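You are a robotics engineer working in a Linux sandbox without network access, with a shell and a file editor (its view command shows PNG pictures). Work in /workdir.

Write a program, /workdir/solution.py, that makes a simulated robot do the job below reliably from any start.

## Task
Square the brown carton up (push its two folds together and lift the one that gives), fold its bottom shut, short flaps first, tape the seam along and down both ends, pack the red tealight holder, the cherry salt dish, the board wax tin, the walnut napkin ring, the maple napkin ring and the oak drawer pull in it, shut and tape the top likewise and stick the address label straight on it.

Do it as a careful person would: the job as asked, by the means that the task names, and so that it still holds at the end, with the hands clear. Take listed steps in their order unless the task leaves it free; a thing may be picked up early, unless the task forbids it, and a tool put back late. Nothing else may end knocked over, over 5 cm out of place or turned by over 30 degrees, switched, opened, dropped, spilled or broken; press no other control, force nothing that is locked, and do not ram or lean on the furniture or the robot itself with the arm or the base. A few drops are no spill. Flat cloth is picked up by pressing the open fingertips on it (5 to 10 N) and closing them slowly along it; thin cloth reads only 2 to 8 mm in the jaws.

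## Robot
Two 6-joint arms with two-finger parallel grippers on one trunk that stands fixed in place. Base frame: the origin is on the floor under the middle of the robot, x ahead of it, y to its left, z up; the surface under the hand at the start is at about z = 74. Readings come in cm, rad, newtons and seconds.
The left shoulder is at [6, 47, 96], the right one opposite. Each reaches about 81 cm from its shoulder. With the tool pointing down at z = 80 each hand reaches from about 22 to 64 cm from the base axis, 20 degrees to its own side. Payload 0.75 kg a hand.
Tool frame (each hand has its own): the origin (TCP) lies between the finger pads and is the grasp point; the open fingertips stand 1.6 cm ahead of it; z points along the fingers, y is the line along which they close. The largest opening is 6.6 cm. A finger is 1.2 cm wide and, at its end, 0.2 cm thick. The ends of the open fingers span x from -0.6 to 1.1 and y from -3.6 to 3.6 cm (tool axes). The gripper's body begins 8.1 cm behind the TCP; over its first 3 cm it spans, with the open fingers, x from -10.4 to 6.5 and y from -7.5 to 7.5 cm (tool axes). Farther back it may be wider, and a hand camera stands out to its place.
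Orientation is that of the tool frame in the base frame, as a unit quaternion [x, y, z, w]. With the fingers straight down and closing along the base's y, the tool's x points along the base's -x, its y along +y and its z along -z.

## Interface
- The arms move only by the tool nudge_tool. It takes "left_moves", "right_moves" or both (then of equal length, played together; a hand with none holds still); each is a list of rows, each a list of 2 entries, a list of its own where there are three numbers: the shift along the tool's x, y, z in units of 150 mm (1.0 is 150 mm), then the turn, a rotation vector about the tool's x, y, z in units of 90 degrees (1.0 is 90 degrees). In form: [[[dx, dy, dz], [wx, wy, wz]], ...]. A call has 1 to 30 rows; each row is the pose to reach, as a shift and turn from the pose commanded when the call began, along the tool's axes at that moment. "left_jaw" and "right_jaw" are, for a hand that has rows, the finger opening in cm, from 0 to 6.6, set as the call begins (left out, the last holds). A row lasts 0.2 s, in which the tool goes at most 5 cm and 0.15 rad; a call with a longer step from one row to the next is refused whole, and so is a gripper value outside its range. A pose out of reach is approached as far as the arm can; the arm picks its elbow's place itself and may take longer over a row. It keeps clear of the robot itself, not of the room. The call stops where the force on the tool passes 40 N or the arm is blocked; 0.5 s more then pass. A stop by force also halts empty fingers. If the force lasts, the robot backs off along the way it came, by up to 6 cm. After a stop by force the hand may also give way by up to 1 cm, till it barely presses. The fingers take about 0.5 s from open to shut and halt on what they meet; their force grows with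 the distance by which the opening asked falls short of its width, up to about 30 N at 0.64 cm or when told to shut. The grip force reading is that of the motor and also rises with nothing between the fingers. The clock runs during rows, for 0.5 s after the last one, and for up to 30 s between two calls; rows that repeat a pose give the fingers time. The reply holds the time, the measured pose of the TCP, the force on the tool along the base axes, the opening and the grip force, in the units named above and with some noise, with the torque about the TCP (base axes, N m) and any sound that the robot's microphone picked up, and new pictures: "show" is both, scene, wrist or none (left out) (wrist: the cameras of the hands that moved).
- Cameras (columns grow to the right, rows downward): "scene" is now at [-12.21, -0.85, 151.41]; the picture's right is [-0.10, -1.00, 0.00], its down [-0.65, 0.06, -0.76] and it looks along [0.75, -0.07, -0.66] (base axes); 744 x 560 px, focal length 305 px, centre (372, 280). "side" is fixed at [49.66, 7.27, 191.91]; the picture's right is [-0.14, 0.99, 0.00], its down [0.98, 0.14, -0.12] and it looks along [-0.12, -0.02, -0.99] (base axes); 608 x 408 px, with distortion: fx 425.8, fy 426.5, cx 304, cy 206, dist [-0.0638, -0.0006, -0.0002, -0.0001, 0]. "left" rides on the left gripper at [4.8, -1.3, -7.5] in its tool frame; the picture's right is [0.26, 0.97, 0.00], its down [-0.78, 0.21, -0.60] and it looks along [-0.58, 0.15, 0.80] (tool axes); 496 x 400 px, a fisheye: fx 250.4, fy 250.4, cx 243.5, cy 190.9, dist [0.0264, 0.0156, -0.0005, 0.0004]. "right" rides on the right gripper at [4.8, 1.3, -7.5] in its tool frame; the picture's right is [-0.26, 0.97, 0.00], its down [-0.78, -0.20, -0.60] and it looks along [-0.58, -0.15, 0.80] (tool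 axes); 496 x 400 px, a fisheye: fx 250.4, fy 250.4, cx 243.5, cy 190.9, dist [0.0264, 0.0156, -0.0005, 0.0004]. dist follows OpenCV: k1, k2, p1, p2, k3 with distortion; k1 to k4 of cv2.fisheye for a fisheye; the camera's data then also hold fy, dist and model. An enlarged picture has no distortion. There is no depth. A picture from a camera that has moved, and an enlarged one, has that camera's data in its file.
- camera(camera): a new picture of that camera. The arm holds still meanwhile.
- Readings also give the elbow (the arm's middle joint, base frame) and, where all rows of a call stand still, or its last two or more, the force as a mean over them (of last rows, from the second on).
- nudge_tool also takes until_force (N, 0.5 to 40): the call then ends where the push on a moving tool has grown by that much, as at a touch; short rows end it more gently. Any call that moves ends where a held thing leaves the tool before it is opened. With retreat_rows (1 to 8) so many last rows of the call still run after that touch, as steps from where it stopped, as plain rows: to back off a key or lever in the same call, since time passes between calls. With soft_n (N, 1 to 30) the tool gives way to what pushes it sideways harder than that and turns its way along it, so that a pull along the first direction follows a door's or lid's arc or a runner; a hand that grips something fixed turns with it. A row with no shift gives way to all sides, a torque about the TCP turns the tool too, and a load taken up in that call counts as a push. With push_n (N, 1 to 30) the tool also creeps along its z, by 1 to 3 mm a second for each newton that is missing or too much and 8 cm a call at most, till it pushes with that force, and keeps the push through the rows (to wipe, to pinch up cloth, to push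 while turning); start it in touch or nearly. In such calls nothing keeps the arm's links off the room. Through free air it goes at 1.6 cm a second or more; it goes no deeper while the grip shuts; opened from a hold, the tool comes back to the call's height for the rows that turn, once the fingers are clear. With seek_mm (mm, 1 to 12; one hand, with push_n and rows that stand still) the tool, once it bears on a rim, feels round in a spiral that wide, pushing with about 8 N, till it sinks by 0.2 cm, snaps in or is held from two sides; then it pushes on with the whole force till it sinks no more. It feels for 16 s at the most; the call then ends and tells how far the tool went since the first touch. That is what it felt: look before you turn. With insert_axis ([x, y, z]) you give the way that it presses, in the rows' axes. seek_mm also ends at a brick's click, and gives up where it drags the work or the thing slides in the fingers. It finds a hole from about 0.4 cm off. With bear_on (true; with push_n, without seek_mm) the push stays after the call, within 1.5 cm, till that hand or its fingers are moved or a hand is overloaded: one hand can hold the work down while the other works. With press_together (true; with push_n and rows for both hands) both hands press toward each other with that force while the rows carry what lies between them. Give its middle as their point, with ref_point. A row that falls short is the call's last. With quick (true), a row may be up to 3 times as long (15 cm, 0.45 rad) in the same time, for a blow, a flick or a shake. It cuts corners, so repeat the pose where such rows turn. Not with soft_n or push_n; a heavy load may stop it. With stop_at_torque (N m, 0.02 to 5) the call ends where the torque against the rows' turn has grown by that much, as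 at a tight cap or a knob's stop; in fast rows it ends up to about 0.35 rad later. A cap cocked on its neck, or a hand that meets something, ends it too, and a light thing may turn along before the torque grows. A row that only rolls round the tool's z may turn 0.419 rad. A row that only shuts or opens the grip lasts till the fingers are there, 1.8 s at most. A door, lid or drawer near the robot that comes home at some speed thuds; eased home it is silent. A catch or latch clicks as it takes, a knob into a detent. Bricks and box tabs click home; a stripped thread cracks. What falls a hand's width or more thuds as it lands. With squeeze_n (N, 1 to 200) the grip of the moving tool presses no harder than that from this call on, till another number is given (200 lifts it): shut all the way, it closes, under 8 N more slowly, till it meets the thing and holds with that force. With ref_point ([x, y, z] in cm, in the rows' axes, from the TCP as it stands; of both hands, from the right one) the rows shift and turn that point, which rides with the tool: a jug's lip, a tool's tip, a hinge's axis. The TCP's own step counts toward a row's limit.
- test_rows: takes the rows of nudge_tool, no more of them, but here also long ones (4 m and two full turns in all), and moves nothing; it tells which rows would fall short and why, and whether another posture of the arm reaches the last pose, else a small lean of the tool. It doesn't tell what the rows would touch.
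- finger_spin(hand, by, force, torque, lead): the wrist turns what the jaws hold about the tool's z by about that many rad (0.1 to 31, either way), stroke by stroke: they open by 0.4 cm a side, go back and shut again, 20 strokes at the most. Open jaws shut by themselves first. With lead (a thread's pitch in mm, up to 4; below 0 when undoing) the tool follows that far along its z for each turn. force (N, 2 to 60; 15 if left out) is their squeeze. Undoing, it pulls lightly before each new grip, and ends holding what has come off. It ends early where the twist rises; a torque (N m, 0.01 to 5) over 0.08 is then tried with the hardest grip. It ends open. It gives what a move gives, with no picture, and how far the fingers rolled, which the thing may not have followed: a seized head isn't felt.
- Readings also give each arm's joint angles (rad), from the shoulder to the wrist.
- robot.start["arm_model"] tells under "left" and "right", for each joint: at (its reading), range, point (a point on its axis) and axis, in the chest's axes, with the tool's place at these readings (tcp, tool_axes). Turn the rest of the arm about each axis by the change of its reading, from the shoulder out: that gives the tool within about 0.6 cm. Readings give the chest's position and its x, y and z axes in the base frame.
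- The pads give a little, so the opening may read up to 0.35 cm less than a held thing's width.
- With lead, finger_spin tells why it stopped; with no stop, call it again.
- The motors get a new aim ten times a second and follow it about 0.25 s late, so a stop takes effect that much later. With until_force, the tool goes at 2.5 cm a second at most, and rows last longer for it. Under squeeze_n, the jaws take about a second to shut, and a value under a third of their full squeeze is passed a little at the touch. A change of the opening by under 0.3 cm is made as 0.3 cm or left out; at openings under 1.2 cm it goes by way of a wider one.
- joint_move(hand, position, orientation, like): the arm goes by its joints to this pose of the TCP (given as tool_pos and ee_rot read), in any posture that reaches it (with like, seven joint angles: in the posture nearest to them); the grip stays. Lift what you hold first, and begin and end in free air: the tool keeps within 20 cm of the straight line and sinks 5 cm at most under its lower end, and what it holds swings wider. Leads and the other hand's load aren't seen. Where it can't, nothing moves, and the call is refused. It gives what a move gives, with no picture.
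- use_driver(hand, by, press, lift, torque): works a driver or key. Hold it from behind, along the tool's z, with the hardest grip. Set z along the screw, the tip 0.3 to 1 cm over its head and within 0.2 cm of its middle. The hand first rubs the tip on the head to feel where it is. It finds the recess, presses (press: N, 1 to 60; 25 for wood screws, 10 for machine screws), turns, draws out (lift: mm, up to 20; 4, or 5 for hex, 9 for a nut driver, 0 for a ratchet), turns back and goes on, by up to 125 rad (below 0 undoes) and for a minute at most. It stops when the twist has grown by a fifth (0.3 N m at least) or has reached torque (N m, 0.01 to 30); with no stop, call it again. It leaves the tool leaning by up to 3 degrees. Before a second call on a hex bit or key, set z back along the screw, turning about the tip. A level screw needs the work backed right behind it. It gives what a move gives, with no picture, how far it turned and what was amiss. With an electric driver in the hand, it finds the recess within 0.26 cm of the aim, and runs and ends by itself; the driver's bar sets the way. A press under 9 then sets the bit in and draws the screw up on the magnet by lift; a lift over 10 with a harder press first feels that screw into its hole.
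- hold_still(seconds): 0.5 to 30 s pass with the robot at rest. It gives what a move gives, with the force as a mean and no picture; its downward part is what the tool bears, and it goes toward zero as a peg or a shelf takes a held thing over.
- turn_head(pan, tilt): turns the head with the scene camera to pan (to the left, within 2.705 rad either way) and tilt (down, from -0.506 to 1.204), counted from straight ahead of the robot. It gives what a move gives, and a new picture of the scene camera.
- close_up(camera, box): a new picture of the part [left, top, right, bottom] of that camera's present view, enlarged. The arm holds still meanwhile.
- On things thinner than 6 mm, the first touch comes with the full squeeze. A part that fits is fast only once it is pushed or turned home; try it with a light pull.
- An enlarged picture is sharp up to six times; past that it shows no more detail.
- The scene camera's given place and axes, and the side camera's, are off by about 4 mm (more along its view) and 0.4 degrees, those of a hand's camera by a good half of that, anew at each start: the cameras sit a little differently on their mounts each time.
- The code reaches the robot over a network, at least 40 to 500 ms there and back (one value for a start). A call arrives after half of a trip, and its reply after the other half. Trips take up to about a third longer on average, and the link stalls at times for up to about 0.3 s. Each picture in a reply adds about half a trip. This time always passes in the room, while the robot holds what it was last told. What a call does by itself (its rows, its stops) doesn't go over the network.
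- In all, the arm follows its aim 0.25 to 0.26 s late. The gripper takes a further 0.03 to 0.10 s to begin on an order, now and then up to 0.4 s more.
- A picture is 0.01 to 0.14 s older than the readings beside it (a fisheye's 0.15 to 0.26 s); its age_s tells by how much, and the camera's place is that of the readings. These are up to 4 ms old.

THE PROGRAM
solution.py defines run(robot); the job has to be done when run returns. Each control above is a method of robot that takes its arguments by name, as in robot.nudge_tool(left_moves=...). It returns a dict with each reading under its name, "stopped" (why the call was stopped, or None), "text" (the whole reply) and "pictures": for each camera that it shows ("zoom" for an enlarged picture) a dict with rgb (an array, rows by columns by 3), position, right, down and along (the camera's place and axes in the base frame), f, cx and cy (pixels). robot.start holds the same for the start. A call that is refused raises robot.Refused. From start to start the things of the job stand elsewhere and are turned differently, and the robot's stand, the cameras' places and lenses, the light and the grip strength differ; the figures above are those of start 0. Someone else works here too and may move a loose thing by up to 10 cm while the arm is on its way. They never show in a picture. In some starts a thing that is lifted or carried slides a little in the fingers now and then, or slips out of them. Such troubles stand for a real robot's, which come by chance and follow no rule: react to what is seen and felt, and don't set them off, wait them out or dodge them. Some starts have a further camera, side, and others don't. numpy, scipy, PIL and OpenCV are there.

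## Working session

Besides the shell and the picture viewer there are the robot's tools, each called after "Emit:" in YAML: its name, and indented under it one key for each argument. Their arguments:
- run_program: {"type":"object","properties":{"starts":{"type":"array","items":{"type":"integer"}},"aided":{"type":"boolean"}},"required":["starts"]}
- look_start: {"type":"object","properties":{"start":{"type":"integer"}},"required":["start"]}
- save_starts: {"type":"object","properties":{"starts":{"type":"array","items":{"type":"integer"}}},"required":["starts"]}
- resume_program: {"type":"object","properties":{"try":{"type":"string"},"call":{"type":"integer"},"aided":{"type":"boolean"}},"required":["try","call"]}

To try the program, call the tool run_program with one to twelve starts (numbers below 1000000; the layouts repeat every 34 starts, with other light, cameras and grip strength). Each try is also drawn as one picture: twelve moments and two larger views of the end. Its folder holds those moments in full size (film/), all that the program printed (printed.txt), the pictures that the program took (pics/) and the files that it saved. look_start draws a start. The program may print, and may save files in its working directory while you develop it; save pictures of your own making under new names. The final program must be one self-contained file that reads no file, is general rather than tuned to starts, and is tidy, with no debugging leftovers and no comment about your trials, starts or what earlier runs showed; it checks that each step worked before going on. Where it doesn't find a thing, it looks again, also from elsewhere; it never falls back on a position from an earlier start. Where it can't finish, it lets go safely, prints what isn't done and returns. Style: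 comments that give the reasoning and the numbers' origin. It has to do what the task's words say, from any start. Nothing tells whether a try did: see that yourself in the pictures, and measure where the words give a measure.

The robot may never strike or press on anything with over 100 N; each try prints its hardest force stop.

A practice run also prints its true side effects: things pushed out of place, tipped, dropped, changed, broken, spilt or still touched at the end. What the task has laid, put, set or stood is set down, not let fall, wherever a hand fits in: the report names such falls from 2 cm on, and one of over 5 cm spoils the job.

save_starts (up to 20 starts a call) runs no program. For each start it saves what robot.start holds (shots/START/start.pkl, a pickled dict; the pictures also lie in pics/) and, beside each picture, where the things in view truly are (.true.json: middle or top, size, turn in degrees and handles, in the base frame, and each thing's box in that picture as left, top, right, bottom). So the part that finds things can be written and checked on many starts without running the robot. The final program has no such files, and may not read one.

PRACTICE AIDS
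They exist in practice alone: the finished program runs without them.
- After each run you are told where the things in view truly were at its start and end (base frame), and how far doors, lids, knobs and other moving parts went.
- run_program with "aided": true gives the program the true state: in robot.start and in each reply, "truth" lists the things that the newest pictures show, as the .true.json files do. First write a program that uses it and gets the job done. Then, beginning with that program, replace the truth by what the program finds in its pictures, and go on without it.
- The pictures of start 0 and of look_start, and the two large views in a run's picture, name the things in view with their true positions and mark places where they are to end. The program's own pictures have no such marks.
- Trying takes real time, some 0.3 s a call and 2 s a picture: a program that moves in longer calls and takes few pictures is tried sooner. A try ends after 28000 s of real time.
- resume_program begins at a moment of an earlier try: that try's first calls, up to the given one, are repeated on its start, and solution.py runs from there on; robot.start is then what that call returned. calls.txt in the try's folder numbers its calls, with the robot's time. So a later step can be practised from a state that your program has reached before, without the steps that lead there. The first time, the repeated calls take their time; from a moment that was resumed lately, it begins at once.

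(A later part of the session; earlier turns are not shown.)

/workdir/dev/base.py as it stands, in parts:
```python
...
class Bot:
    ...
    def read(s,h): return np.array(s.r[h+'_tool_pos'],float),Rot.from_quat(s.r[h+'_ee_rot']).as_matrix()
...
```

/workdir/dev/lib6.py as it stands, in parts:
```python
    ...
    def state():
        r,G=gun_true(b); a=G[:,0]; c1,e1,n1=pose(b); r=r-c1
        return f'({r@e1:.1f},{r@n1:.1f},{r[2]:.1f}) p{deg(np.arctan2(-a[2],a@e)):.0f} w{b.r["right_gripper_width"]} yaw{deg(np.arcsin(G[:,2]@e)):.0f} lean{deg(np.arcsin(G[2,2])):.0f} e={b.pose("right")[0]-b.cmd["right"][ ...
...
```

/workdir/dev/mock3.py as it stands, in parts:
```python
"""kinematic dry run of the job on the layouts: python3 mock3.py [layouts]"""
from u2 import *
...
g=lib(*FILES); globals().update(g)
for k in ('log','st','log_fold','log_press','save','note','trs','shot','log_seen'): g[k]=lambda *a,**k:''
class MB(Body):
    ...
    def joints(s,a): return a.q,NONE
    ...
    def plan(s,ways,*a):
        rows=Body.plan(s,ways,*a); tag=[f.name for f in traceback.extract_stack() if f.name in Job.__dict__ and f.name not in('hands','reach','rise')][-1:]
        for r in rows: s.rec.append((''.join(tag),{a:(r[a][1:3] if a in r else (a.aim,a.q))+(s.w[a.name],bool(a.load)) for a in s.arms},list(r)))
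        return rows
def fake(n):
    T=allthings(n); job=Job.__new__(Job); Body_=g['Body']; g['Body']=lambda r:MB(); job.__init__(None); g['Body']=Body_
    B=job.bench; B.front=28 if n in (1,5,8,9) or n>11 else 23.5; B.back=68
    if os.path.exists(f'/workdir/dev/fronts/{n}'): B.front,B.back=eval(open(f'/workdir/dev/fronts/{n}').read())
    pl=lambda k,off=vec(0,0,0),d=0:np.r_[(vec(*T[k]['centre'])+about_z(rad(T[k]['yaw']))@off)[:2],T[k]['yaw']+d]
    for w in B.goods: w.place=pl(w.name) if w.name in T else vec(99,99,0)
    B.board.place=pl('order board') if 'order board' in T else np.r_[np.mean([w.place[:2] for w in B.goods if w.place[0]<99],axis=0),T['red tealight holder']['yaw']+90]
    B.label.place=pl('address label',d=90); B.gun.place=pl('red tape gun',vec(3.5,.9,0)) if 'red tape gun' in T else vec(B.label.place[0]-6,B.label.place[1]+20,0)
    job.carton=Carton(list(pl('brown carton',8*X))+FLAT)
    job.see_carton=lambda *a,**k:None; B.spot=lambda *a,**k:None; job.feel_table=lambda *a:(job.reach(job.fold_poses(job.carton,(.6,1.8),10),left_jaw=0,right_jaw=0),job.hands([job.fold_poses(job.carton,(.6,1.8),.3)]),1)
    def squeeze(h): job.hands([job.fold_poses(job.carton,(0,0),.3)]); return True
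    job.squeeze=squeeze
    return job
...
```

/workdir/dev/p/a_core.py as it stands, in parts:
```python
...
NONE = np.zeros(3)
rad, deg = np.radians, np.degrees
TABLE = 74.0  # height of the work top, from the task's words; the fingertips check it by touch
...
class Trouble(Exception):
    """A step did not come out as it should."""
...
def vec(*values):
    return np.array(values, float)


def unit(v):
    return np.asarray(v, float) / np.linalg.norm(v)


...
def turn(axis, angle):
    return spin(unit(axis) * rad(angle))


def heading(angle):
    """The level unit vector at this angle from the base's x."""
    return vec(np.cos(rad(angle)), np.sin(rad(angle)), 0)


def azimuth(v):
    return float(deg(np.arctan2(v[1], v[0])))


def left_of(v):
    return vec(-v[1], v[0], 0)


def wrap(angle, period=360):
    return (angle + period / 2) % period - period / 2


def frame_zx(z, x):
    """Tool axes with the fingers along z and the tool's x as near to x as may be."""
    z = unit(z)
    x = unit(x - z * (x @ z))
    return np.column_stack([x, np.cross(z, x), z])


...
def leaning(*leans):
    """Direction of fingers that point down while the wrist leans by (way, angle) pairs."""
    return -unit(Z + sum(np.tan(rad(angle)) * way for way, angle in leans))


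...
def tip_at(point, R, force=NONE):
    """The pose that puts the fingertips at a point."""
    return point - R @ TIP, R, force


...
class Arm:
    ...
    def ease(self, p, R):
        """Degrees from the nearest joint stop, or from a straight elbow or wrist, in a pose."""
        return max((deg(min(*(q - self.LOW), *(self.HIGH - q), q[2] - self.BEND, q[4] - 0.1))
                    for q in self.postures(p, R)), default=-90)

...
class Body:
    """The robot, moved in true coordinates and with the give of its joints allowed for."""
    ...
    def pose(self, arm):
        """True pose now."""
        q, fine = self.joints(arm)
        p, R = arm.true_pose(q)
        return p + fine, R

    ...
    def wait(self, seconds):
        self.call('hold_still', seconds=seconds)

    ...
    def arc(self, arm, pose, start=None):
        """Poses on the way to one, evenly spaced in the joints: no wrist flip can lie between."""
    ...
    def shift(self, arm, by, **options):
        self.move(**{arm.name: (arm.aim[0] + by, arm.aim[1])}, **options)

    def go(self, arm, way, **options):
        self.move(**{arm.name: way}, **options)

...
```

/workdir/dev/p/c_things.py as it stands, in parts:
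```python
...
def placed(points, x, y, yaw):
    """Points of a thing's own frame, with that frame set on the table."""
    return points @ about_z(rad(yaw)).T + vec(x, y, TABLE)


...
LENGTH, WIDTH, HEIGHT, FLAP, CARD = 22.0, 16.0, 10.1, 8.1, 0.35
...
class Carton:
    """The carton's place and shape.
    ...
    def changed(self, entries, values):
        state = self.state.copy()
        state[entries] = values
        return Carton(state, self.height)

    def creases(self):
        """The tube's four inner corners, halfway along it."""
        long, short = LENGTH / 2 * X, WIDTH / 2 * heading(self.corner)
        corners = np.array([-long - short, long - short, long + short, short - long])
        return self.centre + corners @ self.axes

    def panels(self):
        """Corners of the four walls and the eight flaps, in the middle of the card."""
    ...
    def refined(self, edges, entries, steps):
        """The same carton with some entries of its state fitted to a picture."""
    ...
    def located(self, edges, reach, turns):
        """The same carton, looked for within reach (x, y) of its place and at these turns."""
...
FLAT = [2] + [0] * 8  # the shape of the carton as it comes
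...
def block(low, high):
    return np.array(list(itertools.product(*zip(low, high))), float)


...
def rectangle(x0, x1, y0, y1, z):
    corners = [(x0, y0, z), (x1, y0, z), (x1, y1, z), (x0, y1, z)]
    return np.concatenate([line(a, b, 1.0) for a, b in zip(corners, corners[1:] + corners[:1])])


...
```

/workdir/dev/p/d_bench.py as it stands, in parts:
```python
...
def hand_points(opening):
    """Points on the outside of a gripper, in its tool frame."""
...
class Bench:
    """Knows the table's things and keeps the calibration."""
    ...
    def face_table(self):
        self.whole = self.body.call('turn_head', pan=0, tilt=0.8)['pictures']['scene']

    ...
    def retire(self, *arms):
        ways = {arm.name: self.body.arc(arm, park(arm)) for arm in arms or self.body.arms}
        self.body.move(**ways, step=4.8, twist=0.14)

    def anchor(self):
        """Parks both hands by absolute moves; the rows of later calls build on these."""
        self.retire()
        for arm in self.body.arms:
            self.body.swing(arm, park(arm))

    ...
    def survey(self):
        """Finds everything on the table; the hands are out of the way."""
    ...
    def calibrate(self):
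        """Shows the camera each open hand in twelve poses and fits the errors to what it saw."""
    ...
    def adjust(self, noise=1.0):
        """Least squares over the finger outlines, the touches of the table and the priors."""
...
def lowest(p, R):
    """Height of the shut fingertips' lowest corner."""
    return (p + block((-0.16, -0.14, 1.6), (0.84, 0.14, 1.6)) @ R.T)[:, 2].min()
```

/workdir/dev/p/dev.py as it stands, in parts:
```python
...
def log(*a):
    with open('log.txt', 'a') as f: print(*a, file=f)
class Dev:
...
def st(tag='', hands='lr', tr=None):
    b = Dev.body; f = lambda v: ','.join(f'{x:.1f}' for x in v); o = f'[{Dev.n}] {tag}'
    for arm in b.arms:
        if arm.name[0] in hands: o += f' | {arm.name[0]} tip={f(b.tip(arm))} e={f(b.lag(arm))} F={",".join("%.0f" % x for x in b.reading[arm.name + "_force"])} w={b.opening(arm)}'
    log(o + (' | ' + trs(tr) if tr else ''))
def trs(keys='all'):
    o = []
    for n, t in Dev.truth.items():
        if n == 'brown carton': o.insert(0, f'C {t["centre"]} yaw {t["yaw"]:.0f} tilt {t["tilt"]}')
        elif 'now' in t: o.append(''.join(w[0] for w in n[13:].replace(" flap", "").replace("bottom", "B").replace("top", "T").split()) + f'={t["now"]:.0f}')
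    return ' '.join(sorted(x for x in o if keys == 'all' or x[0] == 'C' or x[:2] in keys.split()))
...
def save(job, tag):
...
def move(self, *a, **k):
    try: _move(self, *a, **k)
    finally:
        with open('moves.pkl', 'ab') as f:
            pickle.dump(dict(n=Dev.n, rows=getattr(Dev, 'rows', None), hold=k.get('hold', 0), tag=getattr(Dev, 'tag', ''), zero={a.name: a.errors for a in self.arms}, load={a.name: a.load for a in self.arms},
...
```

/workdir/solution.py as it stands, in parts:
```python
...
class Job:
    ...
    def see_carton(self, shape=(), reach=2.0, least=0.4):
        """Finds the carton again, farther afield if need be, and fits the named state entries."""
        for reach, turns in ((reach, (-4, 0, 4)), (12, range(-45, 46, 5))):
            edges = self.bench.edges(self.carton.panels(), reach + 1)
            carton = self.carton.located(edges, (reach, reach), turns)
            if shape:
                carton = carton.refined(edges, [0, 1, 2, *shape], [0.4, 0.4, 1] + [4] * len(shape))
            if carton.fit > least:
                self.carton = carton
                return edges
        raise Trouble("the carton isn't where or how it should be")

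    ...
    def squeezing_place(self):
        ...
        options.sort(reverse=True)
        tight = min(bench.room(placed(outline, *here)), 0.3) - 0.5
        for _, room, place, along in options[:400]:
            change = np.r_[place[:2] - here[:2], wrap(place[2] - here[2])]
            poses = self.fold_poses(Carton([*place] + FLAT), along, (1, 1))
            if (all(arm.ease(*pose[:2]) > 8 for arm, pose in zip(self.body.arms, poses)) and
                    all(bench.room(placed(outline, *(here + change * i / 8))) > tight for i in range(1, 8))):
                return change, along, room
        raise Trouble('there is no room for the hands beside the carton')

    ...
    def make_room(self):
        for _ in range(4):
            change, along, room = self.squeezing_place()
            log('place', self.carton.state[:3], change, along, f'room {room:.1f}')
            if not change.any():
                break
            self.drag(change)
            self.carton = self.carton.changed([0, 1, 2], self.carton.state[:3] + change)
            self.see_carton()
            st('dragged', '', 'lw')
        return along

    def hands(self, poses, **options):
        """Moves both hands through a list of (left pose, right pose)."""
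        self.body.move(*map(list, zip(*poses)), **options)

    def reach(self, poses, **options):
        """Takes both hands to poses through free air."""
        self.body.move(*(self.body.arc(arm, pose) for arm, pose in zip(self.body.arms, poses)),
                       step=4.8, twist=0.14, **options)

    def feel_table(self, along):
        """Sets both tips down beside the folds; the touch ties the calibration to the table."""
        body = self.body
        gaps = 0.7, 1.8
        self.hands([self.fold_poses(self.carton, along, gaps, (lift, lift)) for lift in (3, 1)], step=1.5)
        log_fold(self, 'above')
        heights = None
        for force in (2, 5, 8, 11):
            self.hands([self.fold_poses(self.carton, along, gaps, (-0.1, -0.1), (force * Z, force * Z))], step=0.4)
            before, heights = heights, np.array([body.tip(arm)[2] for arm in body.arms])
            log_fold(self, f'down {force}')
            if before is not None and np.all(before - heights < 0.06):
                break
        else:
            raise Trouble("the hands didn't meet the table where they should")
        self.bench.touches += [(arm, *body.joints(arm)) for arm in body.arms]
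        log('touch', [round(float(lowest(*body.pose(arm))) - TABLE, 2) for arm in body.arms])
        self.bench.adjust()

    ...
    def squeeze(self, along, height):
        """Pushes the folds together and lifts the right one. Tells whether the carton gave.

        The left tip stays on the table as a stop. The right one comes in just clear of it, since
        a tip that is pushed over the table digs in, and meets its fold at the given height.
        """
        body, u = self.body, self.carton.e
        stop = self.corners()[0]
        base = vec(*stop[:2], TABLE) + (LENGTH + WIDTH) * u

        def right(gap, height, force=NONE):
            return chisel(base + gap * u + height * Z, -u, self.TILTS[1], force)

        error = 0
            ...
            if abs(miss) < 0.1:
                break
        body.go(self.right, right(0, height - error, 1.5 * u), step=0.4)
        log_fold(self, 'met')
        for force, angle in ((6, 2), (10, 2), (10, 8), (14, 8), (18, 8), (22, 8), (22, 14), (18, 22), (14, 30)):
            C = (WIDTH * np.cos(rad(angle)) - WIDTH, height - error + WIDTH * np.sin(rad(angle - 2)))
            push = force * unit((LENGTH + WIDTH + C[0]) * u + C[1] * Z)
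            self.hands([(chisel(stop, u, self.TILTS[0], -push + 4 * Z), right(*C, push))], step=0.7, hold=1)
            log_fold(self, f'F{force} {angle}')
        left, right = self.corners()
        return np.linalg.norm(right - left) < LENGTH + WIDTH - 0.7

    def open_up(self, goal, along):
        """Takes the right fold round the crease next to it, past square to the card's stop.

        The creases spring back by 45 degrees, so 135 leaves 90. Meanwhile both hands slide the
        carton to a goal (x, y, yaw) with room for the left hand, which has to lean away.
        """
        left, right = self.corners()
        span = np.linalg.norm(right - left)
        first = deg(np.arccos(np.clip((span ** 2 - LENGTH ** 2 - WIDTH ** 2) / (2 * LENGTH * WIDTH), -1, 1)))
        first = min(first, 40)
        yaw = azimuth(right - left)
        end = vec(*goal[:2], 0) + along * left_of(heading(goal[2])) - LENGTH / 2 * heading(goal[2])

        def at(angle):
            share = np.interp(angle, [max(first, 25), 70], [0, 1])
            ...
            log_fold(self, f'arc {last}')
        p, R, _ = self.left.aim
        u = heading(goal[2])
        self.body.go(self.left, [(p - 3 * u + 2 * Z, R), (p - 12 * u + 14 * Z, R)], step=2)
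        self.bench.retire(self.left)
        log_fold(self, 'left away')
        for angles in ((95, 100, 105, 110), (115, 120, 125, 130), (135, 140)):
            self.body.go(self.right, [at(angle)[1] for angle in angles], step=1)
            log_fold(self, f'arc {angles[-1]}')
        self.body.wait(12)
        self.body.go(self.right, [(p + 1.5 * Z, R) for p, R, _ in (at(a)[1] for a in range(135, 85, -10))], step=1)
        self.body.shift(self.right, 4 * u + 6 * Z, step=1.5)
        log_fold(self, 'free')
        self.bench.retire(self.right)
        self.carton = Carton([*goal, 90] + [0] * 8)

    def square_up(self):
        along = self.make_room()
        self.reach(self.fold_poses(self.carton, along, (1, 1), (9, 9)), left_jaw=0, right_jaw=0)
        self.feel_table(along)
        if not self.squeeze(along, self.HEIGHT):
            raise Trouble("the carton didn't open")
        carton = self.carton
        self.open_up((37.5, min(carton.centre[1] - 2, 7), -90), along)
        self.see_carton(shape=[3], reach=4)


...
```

```bash
cd /workdir/dev/p
cat > e_square.py <<'EOF'


# ---------------------------------------------------------------------------------------------
# The job
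# ---------------------------------------------------------------------------------------------

CORNER = vec(0.84, 0, 1.6)  # the corner of the shut fingertips on their steeper side


def chisel(point, way, tilt, force=NONE):
    """Shut fingers that lean back from a push along a way, their leading corner at a point."""
    R = frame_zx(leaning((-way, tilt)), way)
    return point - R @ CORNER, R, force


def level(v):
    return vec(v[0], v[1], 0)


def poke(arm, point, force=NONE):
    """Fingertips at a point, as upright as the arm's reach of 60 cm to the wrist allows."""
    outward = level(point - arm.shoulder)
    lean = deg(np.arcsin(np.clip((np.linalg.norm(outward) - 55) / 21.6, 0.1, 0.6)))
    return tip_at(point, frame_zx(leaning((-unit(outward), lean)), -outward), force)


class Job:
    # The flat carton opens only if it is pushed close to its creases. The left one is 0.3 cm over
    # the table, and so is the corner of a 1 cm wide fingertip that stands on it at this tilt.
    TILT = 17

    def __init__(self, robot):
        self.body = Body(robot)
        self.left, self.right = self.body.arms
        self.bench = Bench(self.body)
        self.carton = None

    def hands(self, poses, **options):
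        """Moves both hands through a list of (left pose, right pose)."""
        self.body.move(*map(list, zip(*poses)), **options)

    def reach(self, poses, **options):
        """Takes both hands to poses through free air."""
        self.body.move(*(self.body.arc(arm, pose) for arm, pose in zip(self.body.arms, poses)),
                       step=4.8, twist=0.14, **options)

    def rise(self, by, *arms):
        self.body.move(**{arm.name: (arm.aim[0] + by * Z, arm.aim[1]) for arm in arms or self.body.arms},
                       step=2)

    def see_carton(self, shape=(), reach=2.0, least=0.4):
        """Finds the carton again, farther afield if need be, and fits the named state entries."""
        for reach, turns in ((reach, (-4, 0, 4)), (12, range(-45, 46, 5))):
            edges = self.bench.edges(self.carton.panels(), reach + 1)
            carton = self.carton.located(edges, (reach, reach), turns)
            if shape:
                carton = carton.refined(edges, [0, 1, 2, *shape], [0.4, 0.4, 1] + [4] * len(shape))
            log_seen(carton)
            if carton.fit > least:
                self.carton = carton
                return edges
        raise Trouble("the carton isn't where or how it should be")

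    def find_flat_carton(self):
        edges = self.bench.edges(block((22, -36, TABLE), (66, 36, TABLE)))
        self.carton = Carton([44, 0, 0] + FLAT).located(edges, (16, 22), range(-180, 180, 3))
        self.see_carton()

    # ----- squaring up -----

    def fold_poses(self, carton, gaps, height, force=NONE):
        """Both hands out from the flat carton's folds, their corners at a height."""
        return [chisel(level(fold) + (TABLE + height) * Z - gap * way, way, self.TILT, force)
                for fold, way, gap in zip(carton.creases()[::2], (carton.e, -carton.e), gaps)]

    def squeezing_place(self):
        """How to move the flat carton, by as little as will do, so that both hands fit beside it."""
        bench, here = self.bench, self.carton.state[:3]
        outline = rectangle(-19, 19, -13.2, 13.2, 0.5).mean(axis=1)[::2]
        poses = self.fold_poses(Carton([0, 0, 0] + FLAT), (0.5, 2), 0.3)
        hands = np.concatenate([p + hand_points(0) @ R.T for p, R, _ in poses]) - TABLE * Z
        hands = hands[hands[:, 2] < 10]
        tips = np.array([(-20, 0, 0), (21.5, 0, 0)])
        yaws = [here[2]] + list(range(-114, -65, 6))
        spots = np.array(list(itertools.product(here[0] + np.arange(-15, 9), here[1] + np.arange(-12, 13), [0])))
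        options = []
        for yaw in yaws:
            def at(points):
                return placed(points, 0, 0, yaw) + spots[:, None]

            room = np.min([bench.room(at(hands)), bench.room(at(outline)) + 1,
                           at(tips)[..., 0].min(axis=1) - bench.front - 1, spots[:, 0] - 31], axis=0)
            effort = np.hypot(*(spots[:, :2] - here[:2]).T) + 0.25 * abs(wrap(yaw - here[2]))
            merit = np.minimum(room, 2.2) - 0.04 * effort + 2.0 * (effort < 0.01) * (room > 0.9)
            options += [(m, r, x, y, yaw) for m, r, (x, y, _) in zip(merit, room, spots)]
        options.sort(reverse=True)
        tight = min(bench.room(placed(outline, *here)), 0.3) - 0.5
        for _, room, *place in options[:1500]:
            change = np.r_[place[:2] - here[:2], wrap(place[2] - here[2])]
            poses = self.fold_poses(Carton(place + FLAT), (0.5, 2), 0.3)
            if (abs(wrap(place[2] + 90)) < 35 and
                    all(arm.ease(*pose[:2]) > 10 for arm, pose in zip(self.body.arms, poses)) and
                    all(bench.room(placed(outline, *(here + change * i / 8))) > tight for i in range(1, 8))):
                log('place', here, change, f'room {room:.1f}')
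                return change
        raise Trouble('there is no room for the hands beside the carton')

    def drag(self, change):
        """Slides and turns the flat carton under both hands, which grip card better than wood does."""
        carton = self.carton
        spots = [level(carton.centre + along * carton.e) + (TABLE + top) * Z
                 for along, top in ((-14.5, 0.8), (11, 1.15))]
        if spots[0][1] < spots[1][1] - 10:
            spots.reverse()

        def pressing(share, lift, force=0, rubbing=0):
            poses = []
            for arm, spot in zip(self.body.arms, spots):
                lever = turn(Z, change[2] * share) @ (spot - carton.centre)
                way = level(change) + rad(change[2]) * left_of(lever)
                poses.append(poke(arm, carton.centre + lever + share * level(change) + lift * Z,
                                  force * Z - rubbing * way / max(np.linalg.norm(way), 2)))
            return poses

        self.reach(pressing(0, 10), left_jaw=0, right_jaw=0)
        self.hands([pressing(0, 1), pressing(0, 0, 7)], step=1.5, hold=1)
        self.hands([pressing(share, 0, 7, 4) for share in np.linspace(0, 1, 9)] + [pressing(1, 0, 7)],
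                   step=1, hold=1)
        self.hands([pressing(1, 1), pressing(1, 10)], step=2)
        self.bench.retire()
        self.carton = carton.changed([0, 1, 2], carton.state[:3] + change)

    def make_room(self):
        for _ in range(5):
            change = self.squeezing_place()
            if np.abs(change).max() < 0.01:
                return
            self.drag(change)
            self.see_carton()

    def feel_table(self):
        """Sets both tips down beside the folds; the touch ties the calibration to the table."""
        body, gaps = self.body, (0.6, 1.8)
        self.reach(self.fold_poses(self.carton, gaps, 10), left_jaw=0, right_jaw=0)
        self.hands([self.fold_poses(self.carton, gaps, height) for height in (3, 1.2)], step=1.5)
        heights = None
        for force in (2, 5, 8, 11):
            self.hands([self.fold_poses(self.carton, gaps, 0.2, force * Z)], step=0.4)
            before, heights = heights, np.array([lowest(*body.pose(arm)) - TABLE for arm in body.arms])
            if before is not None and np.all(before - heights < 0.06):
                break
        log('touch', force, heights)
        if np.abs(heights).max() > 0.5:  # the calibration is better than that
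            return False
        self.bench.touches += [(arm, *body.joints(arm)) for arm in body.arms]
        self.bench.adjust()
        return True

    def corners(self):
        return [p + R @ CORNER for p, R in map(self.body.pose, self.body.arms)]

    def squeeze(self, height):
        """Pushes the folds together and lifts the right one. Tells whether the carton gave.

        The left tip stays on the table as a stop. The right one comes in clear of it, since a tip
        that is pushed over the table digs in, and meets its fold at the given height.
        """
        body, u = self.body, self.carton.e
        stop = self.corners()[0]
        fold = level(stop) + TABLE * Z + (LENGTH + WIDTH) * u

        def right(gap, height, force=NONE):
            return chisel(fold + gap * u + height * Z, -u, self.TILT, force)

        aim = height
        for _ in range(3):
            body.go(self.right, [right(2.4, aim + 1.5), right(2, aim + 0.4)], step=0.8)
            aim -= self.corners()[1][2] - TABLE - height - 0.4
            body.go(self.right, right(0.9, aim), step=0.4)
            miss = self.corners()[1][2] - TABLE - height
            if abs(miss) < 0.12:
                break
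            aim -= miss
        body.go(self.right, right(0, aim, 1.5 * u), step=0.4)
        log_fold(self, f'met {aim:.2f}')

        def pushing(force, angle):
            gap, lift = WIDTH * (np.cos(rad(angle)) - 1), WIDTH * np.sin(rad(angle - 2))
            diagonal = (LENGTH + WIDTH + gap) * u + lift * Z
            push = force * unit(diagonal)
            poses = chisel(stop, u, self.TILT, 7 * Z - push), right(gap, aim + lift, push - (angle == 2) * Z)
            return poses, np.linalg.norm(diagonal)

        for force, angle in ((18, 2), (18, 7), (18, 14), (16, 22), (14, 33)):
            poses, span = pushing(force, angle)
            self.hands([poses], step=0.5, hold=1)
            log_fold(self, f'F{force} {angle}')
            left, right_corner = self.corners()
            spare = np.linalg.norm(right_corner - left) - span
            if spare < -0.9:  # a tip has slipped off
                return False
        if spare > 0.9:  # it has been lifted as a whole
            self.hands([pushing(force, angle)[0] for force, angle in ((8, 20), (6, 4), (0, 2))], step=0.8)
        return spare <= 0.9

    def open_up(self, goal):
        """Takes the right fold round the crease next to it, past square to the card's stop.

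        The creases spring back by 45 degrees, so 135 leaves 90. Meanwhile both hands slide the
        carton to a goal (x, y, yaw). The left hand has to lean away from the rising wall, and it
        climbs the wall to keep its body over the goods.
        """
        left, right = self.corners()
        yaw = azimuth(right - left)
        end = vec(*goal[:2], 0) - LENGTH / 2 * heading(goal[2])

        def at(angle):
            share = np.interp(angle, [33, 65], [0, 1])
            u = heading(yaw + share * wrap(goal[2] - yaw))
            A = level(left + share * (end - left)) + (TABLE + CARD) * Z
            wall = u * np.cos(rad(angle)) + Z * np.sin(rad(angle))
            C = A + LENGTH * u + WIDTH * wall
            diagonal = np.interp(angle, [33, 50, 90, 105], [12, 8, 5, 0]) * unit(C - A)
            down = np.interp(angle, [60, 85, 100, 135], [0, 12, 12, 8]) * Z
            climb_by = np.interp(angle, [50, 78], [0, 4])
            hold = A + climb_by * wall + np.interp(angle, [33, 40, 55], [0, 0.25, 0.3]) * (Z - u * (angle > 50))
            return (chisel(hold, u, np.interp(angle, [50, 78], [self.TILT, 30]), -(diagonal @ u) * u),
                    chisel(C, -u, self.TILT, diagonal + down))

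        for angles in ((37, 41, 45, 50), (55, 60, 65, 70), (74, 78, 82, 86)):
            self.hands([at(angle) for angle in angles], step=1)
            log_fold(self, f'arc {angles[-1]}')
        p, R, _ = self.left.aim
        u = heading(goal[2])
        self.body.go(self.left, [(p - 2 * u + 2 * Z, R), (p - 10 * u + 14 * Z, R)], step=2)
        self.bench.retire(self.left)
        self.body.go(self.right, [at(angle)[1] for angle in range(90, 141, 5)], step=1)
        log_fold(self, 'arc 140')
        self.body.wait(12)
        self.body.go(self.right, [(p + 1.5 * Z, R) for p, R, _ in (at(a)[1] for a in range(135, 85, -10))], step=1)
        self.body.shift(self.right, 4 * u + 6 * Z, step=1.5)
        self.bench.retire(self.right)
        self.carton = Carton([*goal, 90] + [0] * 8)

    def square_up(self):
        for height in (0.78, 0.65, 0.9, 0.7, 0.85):  # the right fold spans 0.55 to 1.15
            self.make_room()
            if self.feel_table() and self.squeeze(height):
                break
            self.rise(10)
            self.bench.retire()
            self.see_carton()
        else:
            raise Trouble("the carton didn't open")
        self.open_up((38, min(self.carton.centre[1] + 4, 7), -90))
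        self.see_carton(shape=[3], reach=4)
EOF
cat >> dev.py <<'EOF'
def log_seen(c):
    t = Dev.seen.get('brown carton', {}); log(f'  [{Dev.n}] seen', c.state[:4].round(1), c.state[4:8].round(), f'fit {c.fit:.2f}', trs())
def log_fold(job, tag):
    l, r = job.corners(); t = Dev.seen['brown carton']
    log(f'  [{Dev.n}] {tag}: h {l[2]-74:.2f},{r[2]-74:.2f} span {np.linalg.norm(r-l):.2f}', f"lw {Dev.seen['brown carton left wall']['now']:.0f}/{t['tilt']:.0f} yaw {t['yaw']:.0f}")
EOF
cat > x2.py <<'EOF'
def run(robot):
    job=Job(robot); Dev.body=job.body
    try:
        job.bench.anchor(); job.bench.face_table(); job.bench.calibrate(); job.bench.survey(); job.find_flat_carton()
        log('front',job.bench.front,'card',job.bench.back); save(job,'seen')
        job.square_up(); save(job,'square')
    except Trouble as t: log('TROUBLE',t); st('x',tr='lw')
EOF
cd ..; python3 - <<'EOF'
s=open('mock3.py').read()
s=s.replace("'trs','shot')","'trs','shot','log_seen')").replace("job.feel_table=lambda *a:None","job.feel_table=lambda *a:(job.reach(job.fold_poses(job.carton,(.6,1.8),10),left_jaw=0,right_jaw=0),job.hands([job.fold_poses(job.carton,(.6,1.8),.3)]),1)")
s=s.replace("def squeeze(along,h): job.hands([job.fold_poses(job.carton,along,(0,0))]); return True","def squeeze(h): job.hands([job.fold_poses(job.carton,(0,0),.3)]); return True")
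s=s.replace("not in('hands','reach')","not in('hands','reach','rise')")
open('mock3.py','w').write(s)
EOF
time python3 mock3.py; cat e7.py
```

```text
0 13  
1 18  
2 18  
3 18  
4 13  
5 18  
6 18  
7 18  
8 18  
9 13  
10 18  
11 18  
12 18  
13 18  
14 18 square_up room=1.0; squeeze room=0.8; open_up room=1.0 
15 18  
16 18  
17 18  
18 18  
19 18  
20 18  
21 18  
22 13  
23 19  
24 18  
25 18  
26 18  
27 18  
28 18  
29 18  
30 18  
31 18  
32 18  
33 18  
def box(b):
    c=b.seen['brown carton']; a=rad(c['yaw']); u=V(np.cos(a),np.sin(a),0); v=np.cross(Z,u)
    return V(*c['centre']),u,v
def run(robot):
    b=Bot(robot)
    sc=b.shot(None); c,u,v=box(b); bx=boxat(sc,V(36,2,88),30)
    b.move(right=(V(32,-27,105),None),left=(V(30,30,108),None))
    be=rad(30); t=rad(12)
    zt=(v*np.cos(be)+u*np.sin(be)); R0=frame(zt,Z); 
    cands=[]
    for s in (1,-1):
        R=rot(np.cross(Z,v),t)@frame(zt,s*Z); cands.append(R); 
    G=c+16.3*Z-10.3*v
    W=V(37,-3,74); psi=rad(-25); e=V(np.cos(psi),np.sin(psi),0)
    M0=np.column_stack([u,v,Z]); M1=np.column_stack([e,-Z,np.cross(e,-Z)]); T=M1@M0.T
    G1=W+8.15*M1[:,2]+(13.05+10.3)*Z
    if 0: log([q for q in ik('left',G,R)],[q for q in ik('left',G1,T@rot(np.cross(Z,v),-t)@R)],R[:,0])
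    R=cands[0]; R1=T@rot(np.cross(Z,v),-t)@R
    b.jaw('left',5,n=1)
    b.jmove('left',V(28,25,108),R); b.move(left=[(G-7*R[:,2]+12*Z,R),(G-7*R[:,2]+2*Z,R)]); b.st('pre','l',tr='bB bw')
    b.move(left=(G-7*R[:,2],R)); b.shot('t0','left')
    b.move(left=(G+0.3*Z,R),step=2); b.st('in','l',tr='bB bw')
    b.jaw('left',0,n=5); b.st('grip','l',tr='bB bw')
    b.shot('t1','scene',bx)
    b.move(left=(G+16*Z,R),step=1.5); b.st('lift','l',tr='bB bw')
    b.shot('t2','scene',bx)
    b.move(left=[(G1+10*Z,R1),(G1+4*Z,R1)],step=2,turn=0.1); b.st('turned','l',tr='bB bw')
    b.shot('t3','scene',bx)
    b.move(left=(G1-0.2*Z,R1),step=0.7); b.st('down','l',tr='all')
    b.jaw('left',4); b.st('open','l',tr='all')
    b.move(left=(G1-6*R1[:,2],R1))
    b.move(left=(G1-6*R1[:,2]+V(-5,20,2),R1))
    b.shot('t4','scene',bx); b.st('end','l',tr='all')
real	0m48.574s
user	0m47.055s
sys	0m1.368s
```

```bash
cd /workdir/dev; cat lib5.py; echo ------; cat e20.py; echo -----; cat lib4.py; echo ----; cat e21.py
```

```text
PARK={'left':V(30,27,108),'right':V(32,-27,108)}
NAT=V(0.8,0.5,1,0,1.5,0)
def on_flap(al,r,F):
    """(inward, up) of the fingertip on a flap's outer face at angle al, and of the flap's push on it"""
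    a=rad(al); out=V(-np.cos(a),np.sin(a)); return r*V(np.sin(a),np.cos(a))+0.35*out,F*out
def short_flaps(b,c,e,n,far=150,wait=4,T=T_T):
    def S(sg,P,F,l):
        R=lean(sg*-n,15,sg*e,l)
        return tip(c+sg*(e*(11.17-P[0])+2.5*n)+Z*(P[1]-0.6),R)+(-sg*e*F[0]+Z*F[1],)
    def go(P,**kw): b.move(left=[S(-1,p,F,ll) for p,F,lr,ll in P],right=[S(1,p,F,lr) for p,F,lr,ll in P],**kw)
    N=V(0,0); L0,R0=S(-1,(-2.8,6.3),N,15),S(1,(-2.8,6.3),N,-10)
    b.jmove('left',L0[0]+10*Z+6*n,L0[1],like=NAT); b.jmove('right',PARK['right'],R0[1],like=NAT)
    b.move(left=(L0[0]+5*Z,L0[1]),right=[(R0[0]-10*n+5*Z,R0[1]),(R0[0]+4*Z,R0[1])],left_jaw=0,right_jaw=0)
    go([((-2.8,6.3),N,-10,15)]); b.st('pre',tr=T)
    for al,r,F,lr,ll in [(-3,6.3,0,-8,15),(10,6.3,8,-3,15),(35,6.3,7,5,16),(65,6.2,7,12,18),(90,5.6,7,14,18),(115,5,6,9,10),(far-8,4.6,6,3,3),(far+2,4.4,7,0,0)]:
        go([on_flap(al,r,F)+(lr,ll)],step=1); b.st(f'{al}',tr=T)
    b.take(b.rb.hold_still(seconds=wait)); b.st('held',tr=T)
    go([((3.5,-1),N,3,5),((3,5),N,3,10),((3,9),N,-8,15)],step=1.5); b.st('free',tr=T)
    b.move(left=(b.cmd['left'][0]+8*Z+6*n,None),right=(b.cmd['right'][0]+6*Z-10*n,None))
def long_flaps(b,c,e,n,start=0,T=T_T):
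    def S(sg,P,F,l):
        return tip(c+sg*n*(8.2-P[0])+Z*(P[1]-0.2),pusher(sg*n,l,n if sg>0 else 0.6*e-n))+(-sg*n*F[0]+Z*F[1],)
    def go(P,**kw): return b.move(left=[S(1,*p) for p in P],right=[S(-1,*p) for p in P],**kw)
    N=V(0,0); P0=on_flap(start,6.5,0)[0]+V(-3.2,0); l0=32
    for h,sg in (('left',1),('right',-1)):
        p,R=S(sg,P0+V(-1,12),N,l0)[:2]; b.jmove(h,p,R,like=NAT)
    go([(P0,N,l0)],left_jaw=0,right_jaw=0); b.st('pre',tr=T)
    for al,r,F in [(start,6.5,0),(start+12,6.5,4),(max(start+30,0),6.5,7),(35,6.5,8),(60,6.5,8),(80,6.3,8),(90,6.3,10)]:
        go([on_flap(al,r,F)+(32,)],step=1); b.st(f'{al}',tr=T)
    b.take(b.rb.hold_still(seconds=5))
    go([((4.5,4),N,30),((2,8),N,30),((0,14),N,30)],step=1.5); b.st('back',tr=T)
------
def carton_frame(b):
    """u: along front wall, v: axis bottom->top, w: front->back; m: middle"""
    S=b.seen; c=V(*S['brown carton']['centre'])
    return c
def run(robot):
    cal27(); b=Bot(robot); b.restore(55,69); b.heard=[]; b.quiet=False
    def hands(m,psi,tilt,roll,gap):
        e=V(np.cos(rad(psi)),np.sin(rad(psi)),0); n=np.cross(Z,e); out=[]
        for s in (1,-1):
            R=rot(e,s*rad(tilt))@rot(n,-rad(roll))@frame_zx(-s*n,-Z)
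            out.append(tip(m+s*n*(8.4+gap),R))
        return out
    def both(*P,F=0,say=True,**kw):
        H=[hands(*p) for p in P]; n=V(-np.sin(rad(P[-1][1])),np.cos(rad(P[-1][1])),0)
        b.move(left=[h[0] for h in H],right=[h[1] for h in H],press={'left':[(F*n,V(0,0,1.6))],'right':[(-F*n,V(0,0,1.6))]},**kw)
        if say: b.st(str(P[-1][2:]),tr='bw')
    b.shot(None); bx=boxat(b.sc,V(36,0,88),30)
    c,e,n=upb(b); psi=float(deg(np.arctan2(e[1],e[0]))); m=c-4*Z+2.5*e
    b.move(left=(b.cmd['left'][0]+10*Z+3*n,None),right=(b.cmd['right'][0]+10*Z,None))
    both((m+8*Z,psi,10,-90,3),turn=0.14)
    both((m,psi,0,-90,2),left_jaw=4.5,right_jaw=4.5)
    F=10; p2=-15; m2=V(34,-2,95)
    both((m,psi,0,-90,0),step=1); both((m,psi,0,-90,0),F=F,hold=1)
    both((m+3*Z,psi,0,-90,0),F=F,step=1)
    both((m2,p2,0,-90,0),F=F,step=2,turn=0.06)
    both((m2,p2,0,-45,0),F=F,turn=0.1); b.shot('g1','scene',bx)
    both((m2,p2,0,0,0),F=F,turn=0.1); b.shot('g2','scene',bx)
    m3=V(34,-2,74+11.35+2.5)
    both((m3+2*Z,p2,0,0,0),F=F,step=2); both((m3-0.2*Z,p2,0,0,0),F=F,step=0.7)
    both((m3,p2,0,0,0)); both((m3,p2,0,0,2.5),step=1); b.shot('g3','scene',bx)
    e=V(np.cos(rad(p2)),np.sin(rad(p2)),0); m4=m3+4.5*e
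    both((m4,p2,0,-90,2.5),turn=0.14)
    both((m4,p2,0,-90,0),step=1); both((m4,p2,0,-90,0),F=F,hold=1)
    m5=V(39,-3,94)
    both((m4+3*Z,p2,0,-90,0),F=F,step=1)
    both((m5,p2,0,-90,0),(m5,p2,0,0,0),F=F,step=2,turn=0.1); b.shot('g4','scene',bx)
    m6=V(39,-4,74.1+8.6); p3=-28
    both((m6+3*Z,p3,10,0,0),F=F,step=2,turn=0.06); both((m6-0.2*Z,p3,10,0,0),F=F,step=0.7); b.shot('g5','scene',bx)
    both((m6,p3,10,0,0)); both((m6,p3,10,0,3),step=1)
    both((m6+18*Z,p3,10,0,5))
    b.shot('g6','scene',bx); b.st('end',tr='all')
-----
GOODS={'red tealight holder':(5.2,3.4),'cherry salt dish':(5.6,3.0),'board wax tin':(5.5,2.3),'walnut napkin ring':(4.7,3.0),'maple napkin ring':(4.7,3.0),'oak drawer pull':(4.2,3.5)}
def upr(b):
    """upright carton: top centre, e, n"""
    c=b.seen['brown carton']; a=rad(c['yaw']); u=V(np.cos(a),np.sin(a),0); e=u if u[0]>0 else -u
    return V(*c['centre'])-8.2*np.cross(Z,u)+5.2*Z,e,np.cross(Z,e)
def dirn(psi): e=V(np.cos(rad(psi)),np.sin(rad(psi)),0); return e,np.cross(Z,e)
def sides(m,psi,tilt,roll,gap):
    e,n=dirn(psi)
    return [tip(m+s*n*(8.4+gap),rot(e,s*rad(tilt))@rot(n,-rad(roll))@frame_zx(-s*n,-Z)) for s in (1,-1)]
def both(b,*P,F=0,**kw):
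    H=[sides(*p) for p in P]; n=dirn(P[-1][1])[1]
    b.move(left=[h[0] for h in H],right=[h[1] for h in H],press={'left':[(F*n,V(0,0,1.6))],'right':[(-F*n,V(0,0,1.6))]},**kw)
def azim(e): return float(deg(np.arctan2(e[1],e[0])))
T_T='lT rT bT fT'
def pusher(toward,ang,block): return frame_zx(-(Z+np.tan(rad(ang))*unit(toward)),-unit(block))
def open_long(b,c,e,n,T=T_T):
    def S(sg,i,h,l): return tip(c+sg*n*(8.2-i)+Z*h,pusher(sg*n,l,n if sg>0 else 0.6*e-n))
    def go(P,**kw): b.move(left=[S(1,*p) for p in P],right=[S(-1,*p) for p in P],**kw)
    L,R=S(1,1,12,15),S(-1,1,12,15)
    b.jmove('left',L[0]+4*n+3*Z,L[1],like=V(0.8,0.5,1,0,1.5,0)); b.jmove('right',R[0]-4*n+3*Z,R[1],like=V(0.8,0.5,1,0,1.5,0))
    go([(2.5,10,12),(2.5,6.3,12)],left_jaw=0,right_jaw=0); b.st('pre',tr=T)
    for p in [(-2,6.3,10),(-5,4.5,10),(-6.5,2,10),(-6.5,0.3,10)]: go([p],step=1.2); b.st(f'{p}',tr=T)
    b.take(b.rb.hold_still(seconds=3))
    go([(-5,4,10),(-3,9,10),(-6,13,15)],step=2); b.st('open',tr=T)
def slot_tool(side,tau,sig,e):
    n=np.cross(Z,e); return rot(e,rad(sig))@rot(n,rad(tau*side))@frame_zx(-Z,-side*e)
def pack_one(b,name,se,sn,shot=None):
    w,hh=GOODS[name]; g=b.seen[name]; P=V(*g['centre']); P[2]=75.2+1.9
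    side=-1 if se>3 else 1; tau=18 if abs(se)>3 else -12; sig=18*np.sign(sn)
    c,e,n=upr(b); Rs=slot_tool(side,tau,sig,e); S=c+se*e+sn*n; S[2]=74.7+1.9+0.45*w*abs(np.sin(rad(sig)))+0.1
    at=lambda P,R:(P-0.7*R[:,2],R)
    qs=min(ik('left',*at(S+10*Z,Rs)),key=lambda q:abs(q[3]))
    others=[V(*b.seen[k]['centre']) for k in GOODS if k!=name]; best=None
    for yaw in (g['yaw']+np.arange(4)*90 if 'teal' in name else np.arange(0,360,10)):
        R=slot_tool(side,tau,0,dirn(yaw)[0])
        q=[[q for q in ik('left',*at(P+z*Z,R)) if abs(q[3])<2 and abs(q[5])<2.85] for z in (0,15)]
        if not all(q): continue
        room=min(np.linalg.norm((o-P-s*4.2*R[:,1])[:2]) for o in others for s in (1,-1))
        cost=abs(q[1][0][5]-qs[5])*0.2-min(room,5.5)
        if best is None or cost<best[0]: best=(cost,R,room)
    R=best[1]
    b.move(left=b.arc('left',*at(P+15*Z,R)),left_jaw=6.6,step=5,turn=0.14)
    b.move(left=[at(P+4*Z,R),at(P,R)],step=2)
    b.jaw('left',0,n=6,squeeze_n=20); wd=b.r['left_gripper_width']
    b.move(left=[at(P+19*Z,R)],step=3)
    top=c+0.6*se*e+0.5*sn*n; top[2]=95.5; Rt=slot_tool(side,tau*0.5,-8,e)
    b.move(left=b.arc('left',*at(top,Rt)),step=5,turn=0.14)
    b.move(left=[at(S+9*Z,Rs),at(S+2*Z,Rs)],step=2); b.move(left=at(S,Rs),step=1); b.st(f'{name} w={wd} room {best[2]:.1f} '+str(b.seen[name]['centre']),'l',tr='none')
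    if shot: b.shot(shot,'scene',b.bx)
    b.jaw('left',min(6.6,wd+0.8),n=4)
    b.move(left=[at(S+9*Z,Rs),at(top,Rt)],step=2)
    b.shot(None); c,e,n=upr(b)
    log('   ',' '.join('%s(%.1f,%.1f,%.1f)t%d'%(k.split()[-2][:4],d@e,d@n,d[2]+c[2]-74,b.seen[k]['tilt']) for k in GOODS for d in [V(*b.seen[k]['centre'])-c] if np.linalg.norm(d)<15),c,azim(e))
----
def run(robot):
    cal27(); b=Bot(robot); b.restore(58,99); b.heard=[]
    b.shot(None); b.shot('goods','scene',boxat(b.sc,V(42,44,76),16)); b.shot(None); b.bx=boxat(b.sc,V(36,1,82),20)
    c,e,n=upr(b); psi=azim(e); m=c-1.8*Z; log(c,psi)
    both(b,(m+10*Z,psi,10,0,3),(m,psi,10,0,3),(m,psi,10,0,0),step=2); both(b,(m,psi,10,0,0),F=10,hold=1)
    m2=V(36,1,m[2]); both(b,(m+1*Z,psi,10,0,0),(m2+1*Z,-30,10,0,0),(m2-0.1*Z,-30,10,0,0),F=10,step=1)
    both(b,(m2,-30,10,0,0),(m2,-30,10,0,3),(m2+18*Z,-30,10,0,6),step=2); b.st('moved',tr='none')
    b.fake('brown carton',centre=list(V(36,1,79.2)-8.2*dirn(-30)[1]),yaw=150); b.shot(None); c,e,n=upr(b)
    open_long(b,c,e,n); b.move(right=b.arc('right',V(34,-27,105),DOWN)); b.shot('g0','scene',b.bx)
    for i,(k,se,sn) in enumerate([('cherry salt dish',-6,2.9),('red tealight holder',0,2.9),('board wax tin',6,2.9),('walnut napkin ring',-6,-2.9),('oak drawer pull',0,-2.9),('maple napkin ring',6,-2.9)]):
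        pack_one(b,k,se,sn,f'g{i+1}')
    b.move(left=b.arc('left',V(34,27,105),DOWN)); b.shot('g7','scene',b.bx); b.st('end',tr='all')
```

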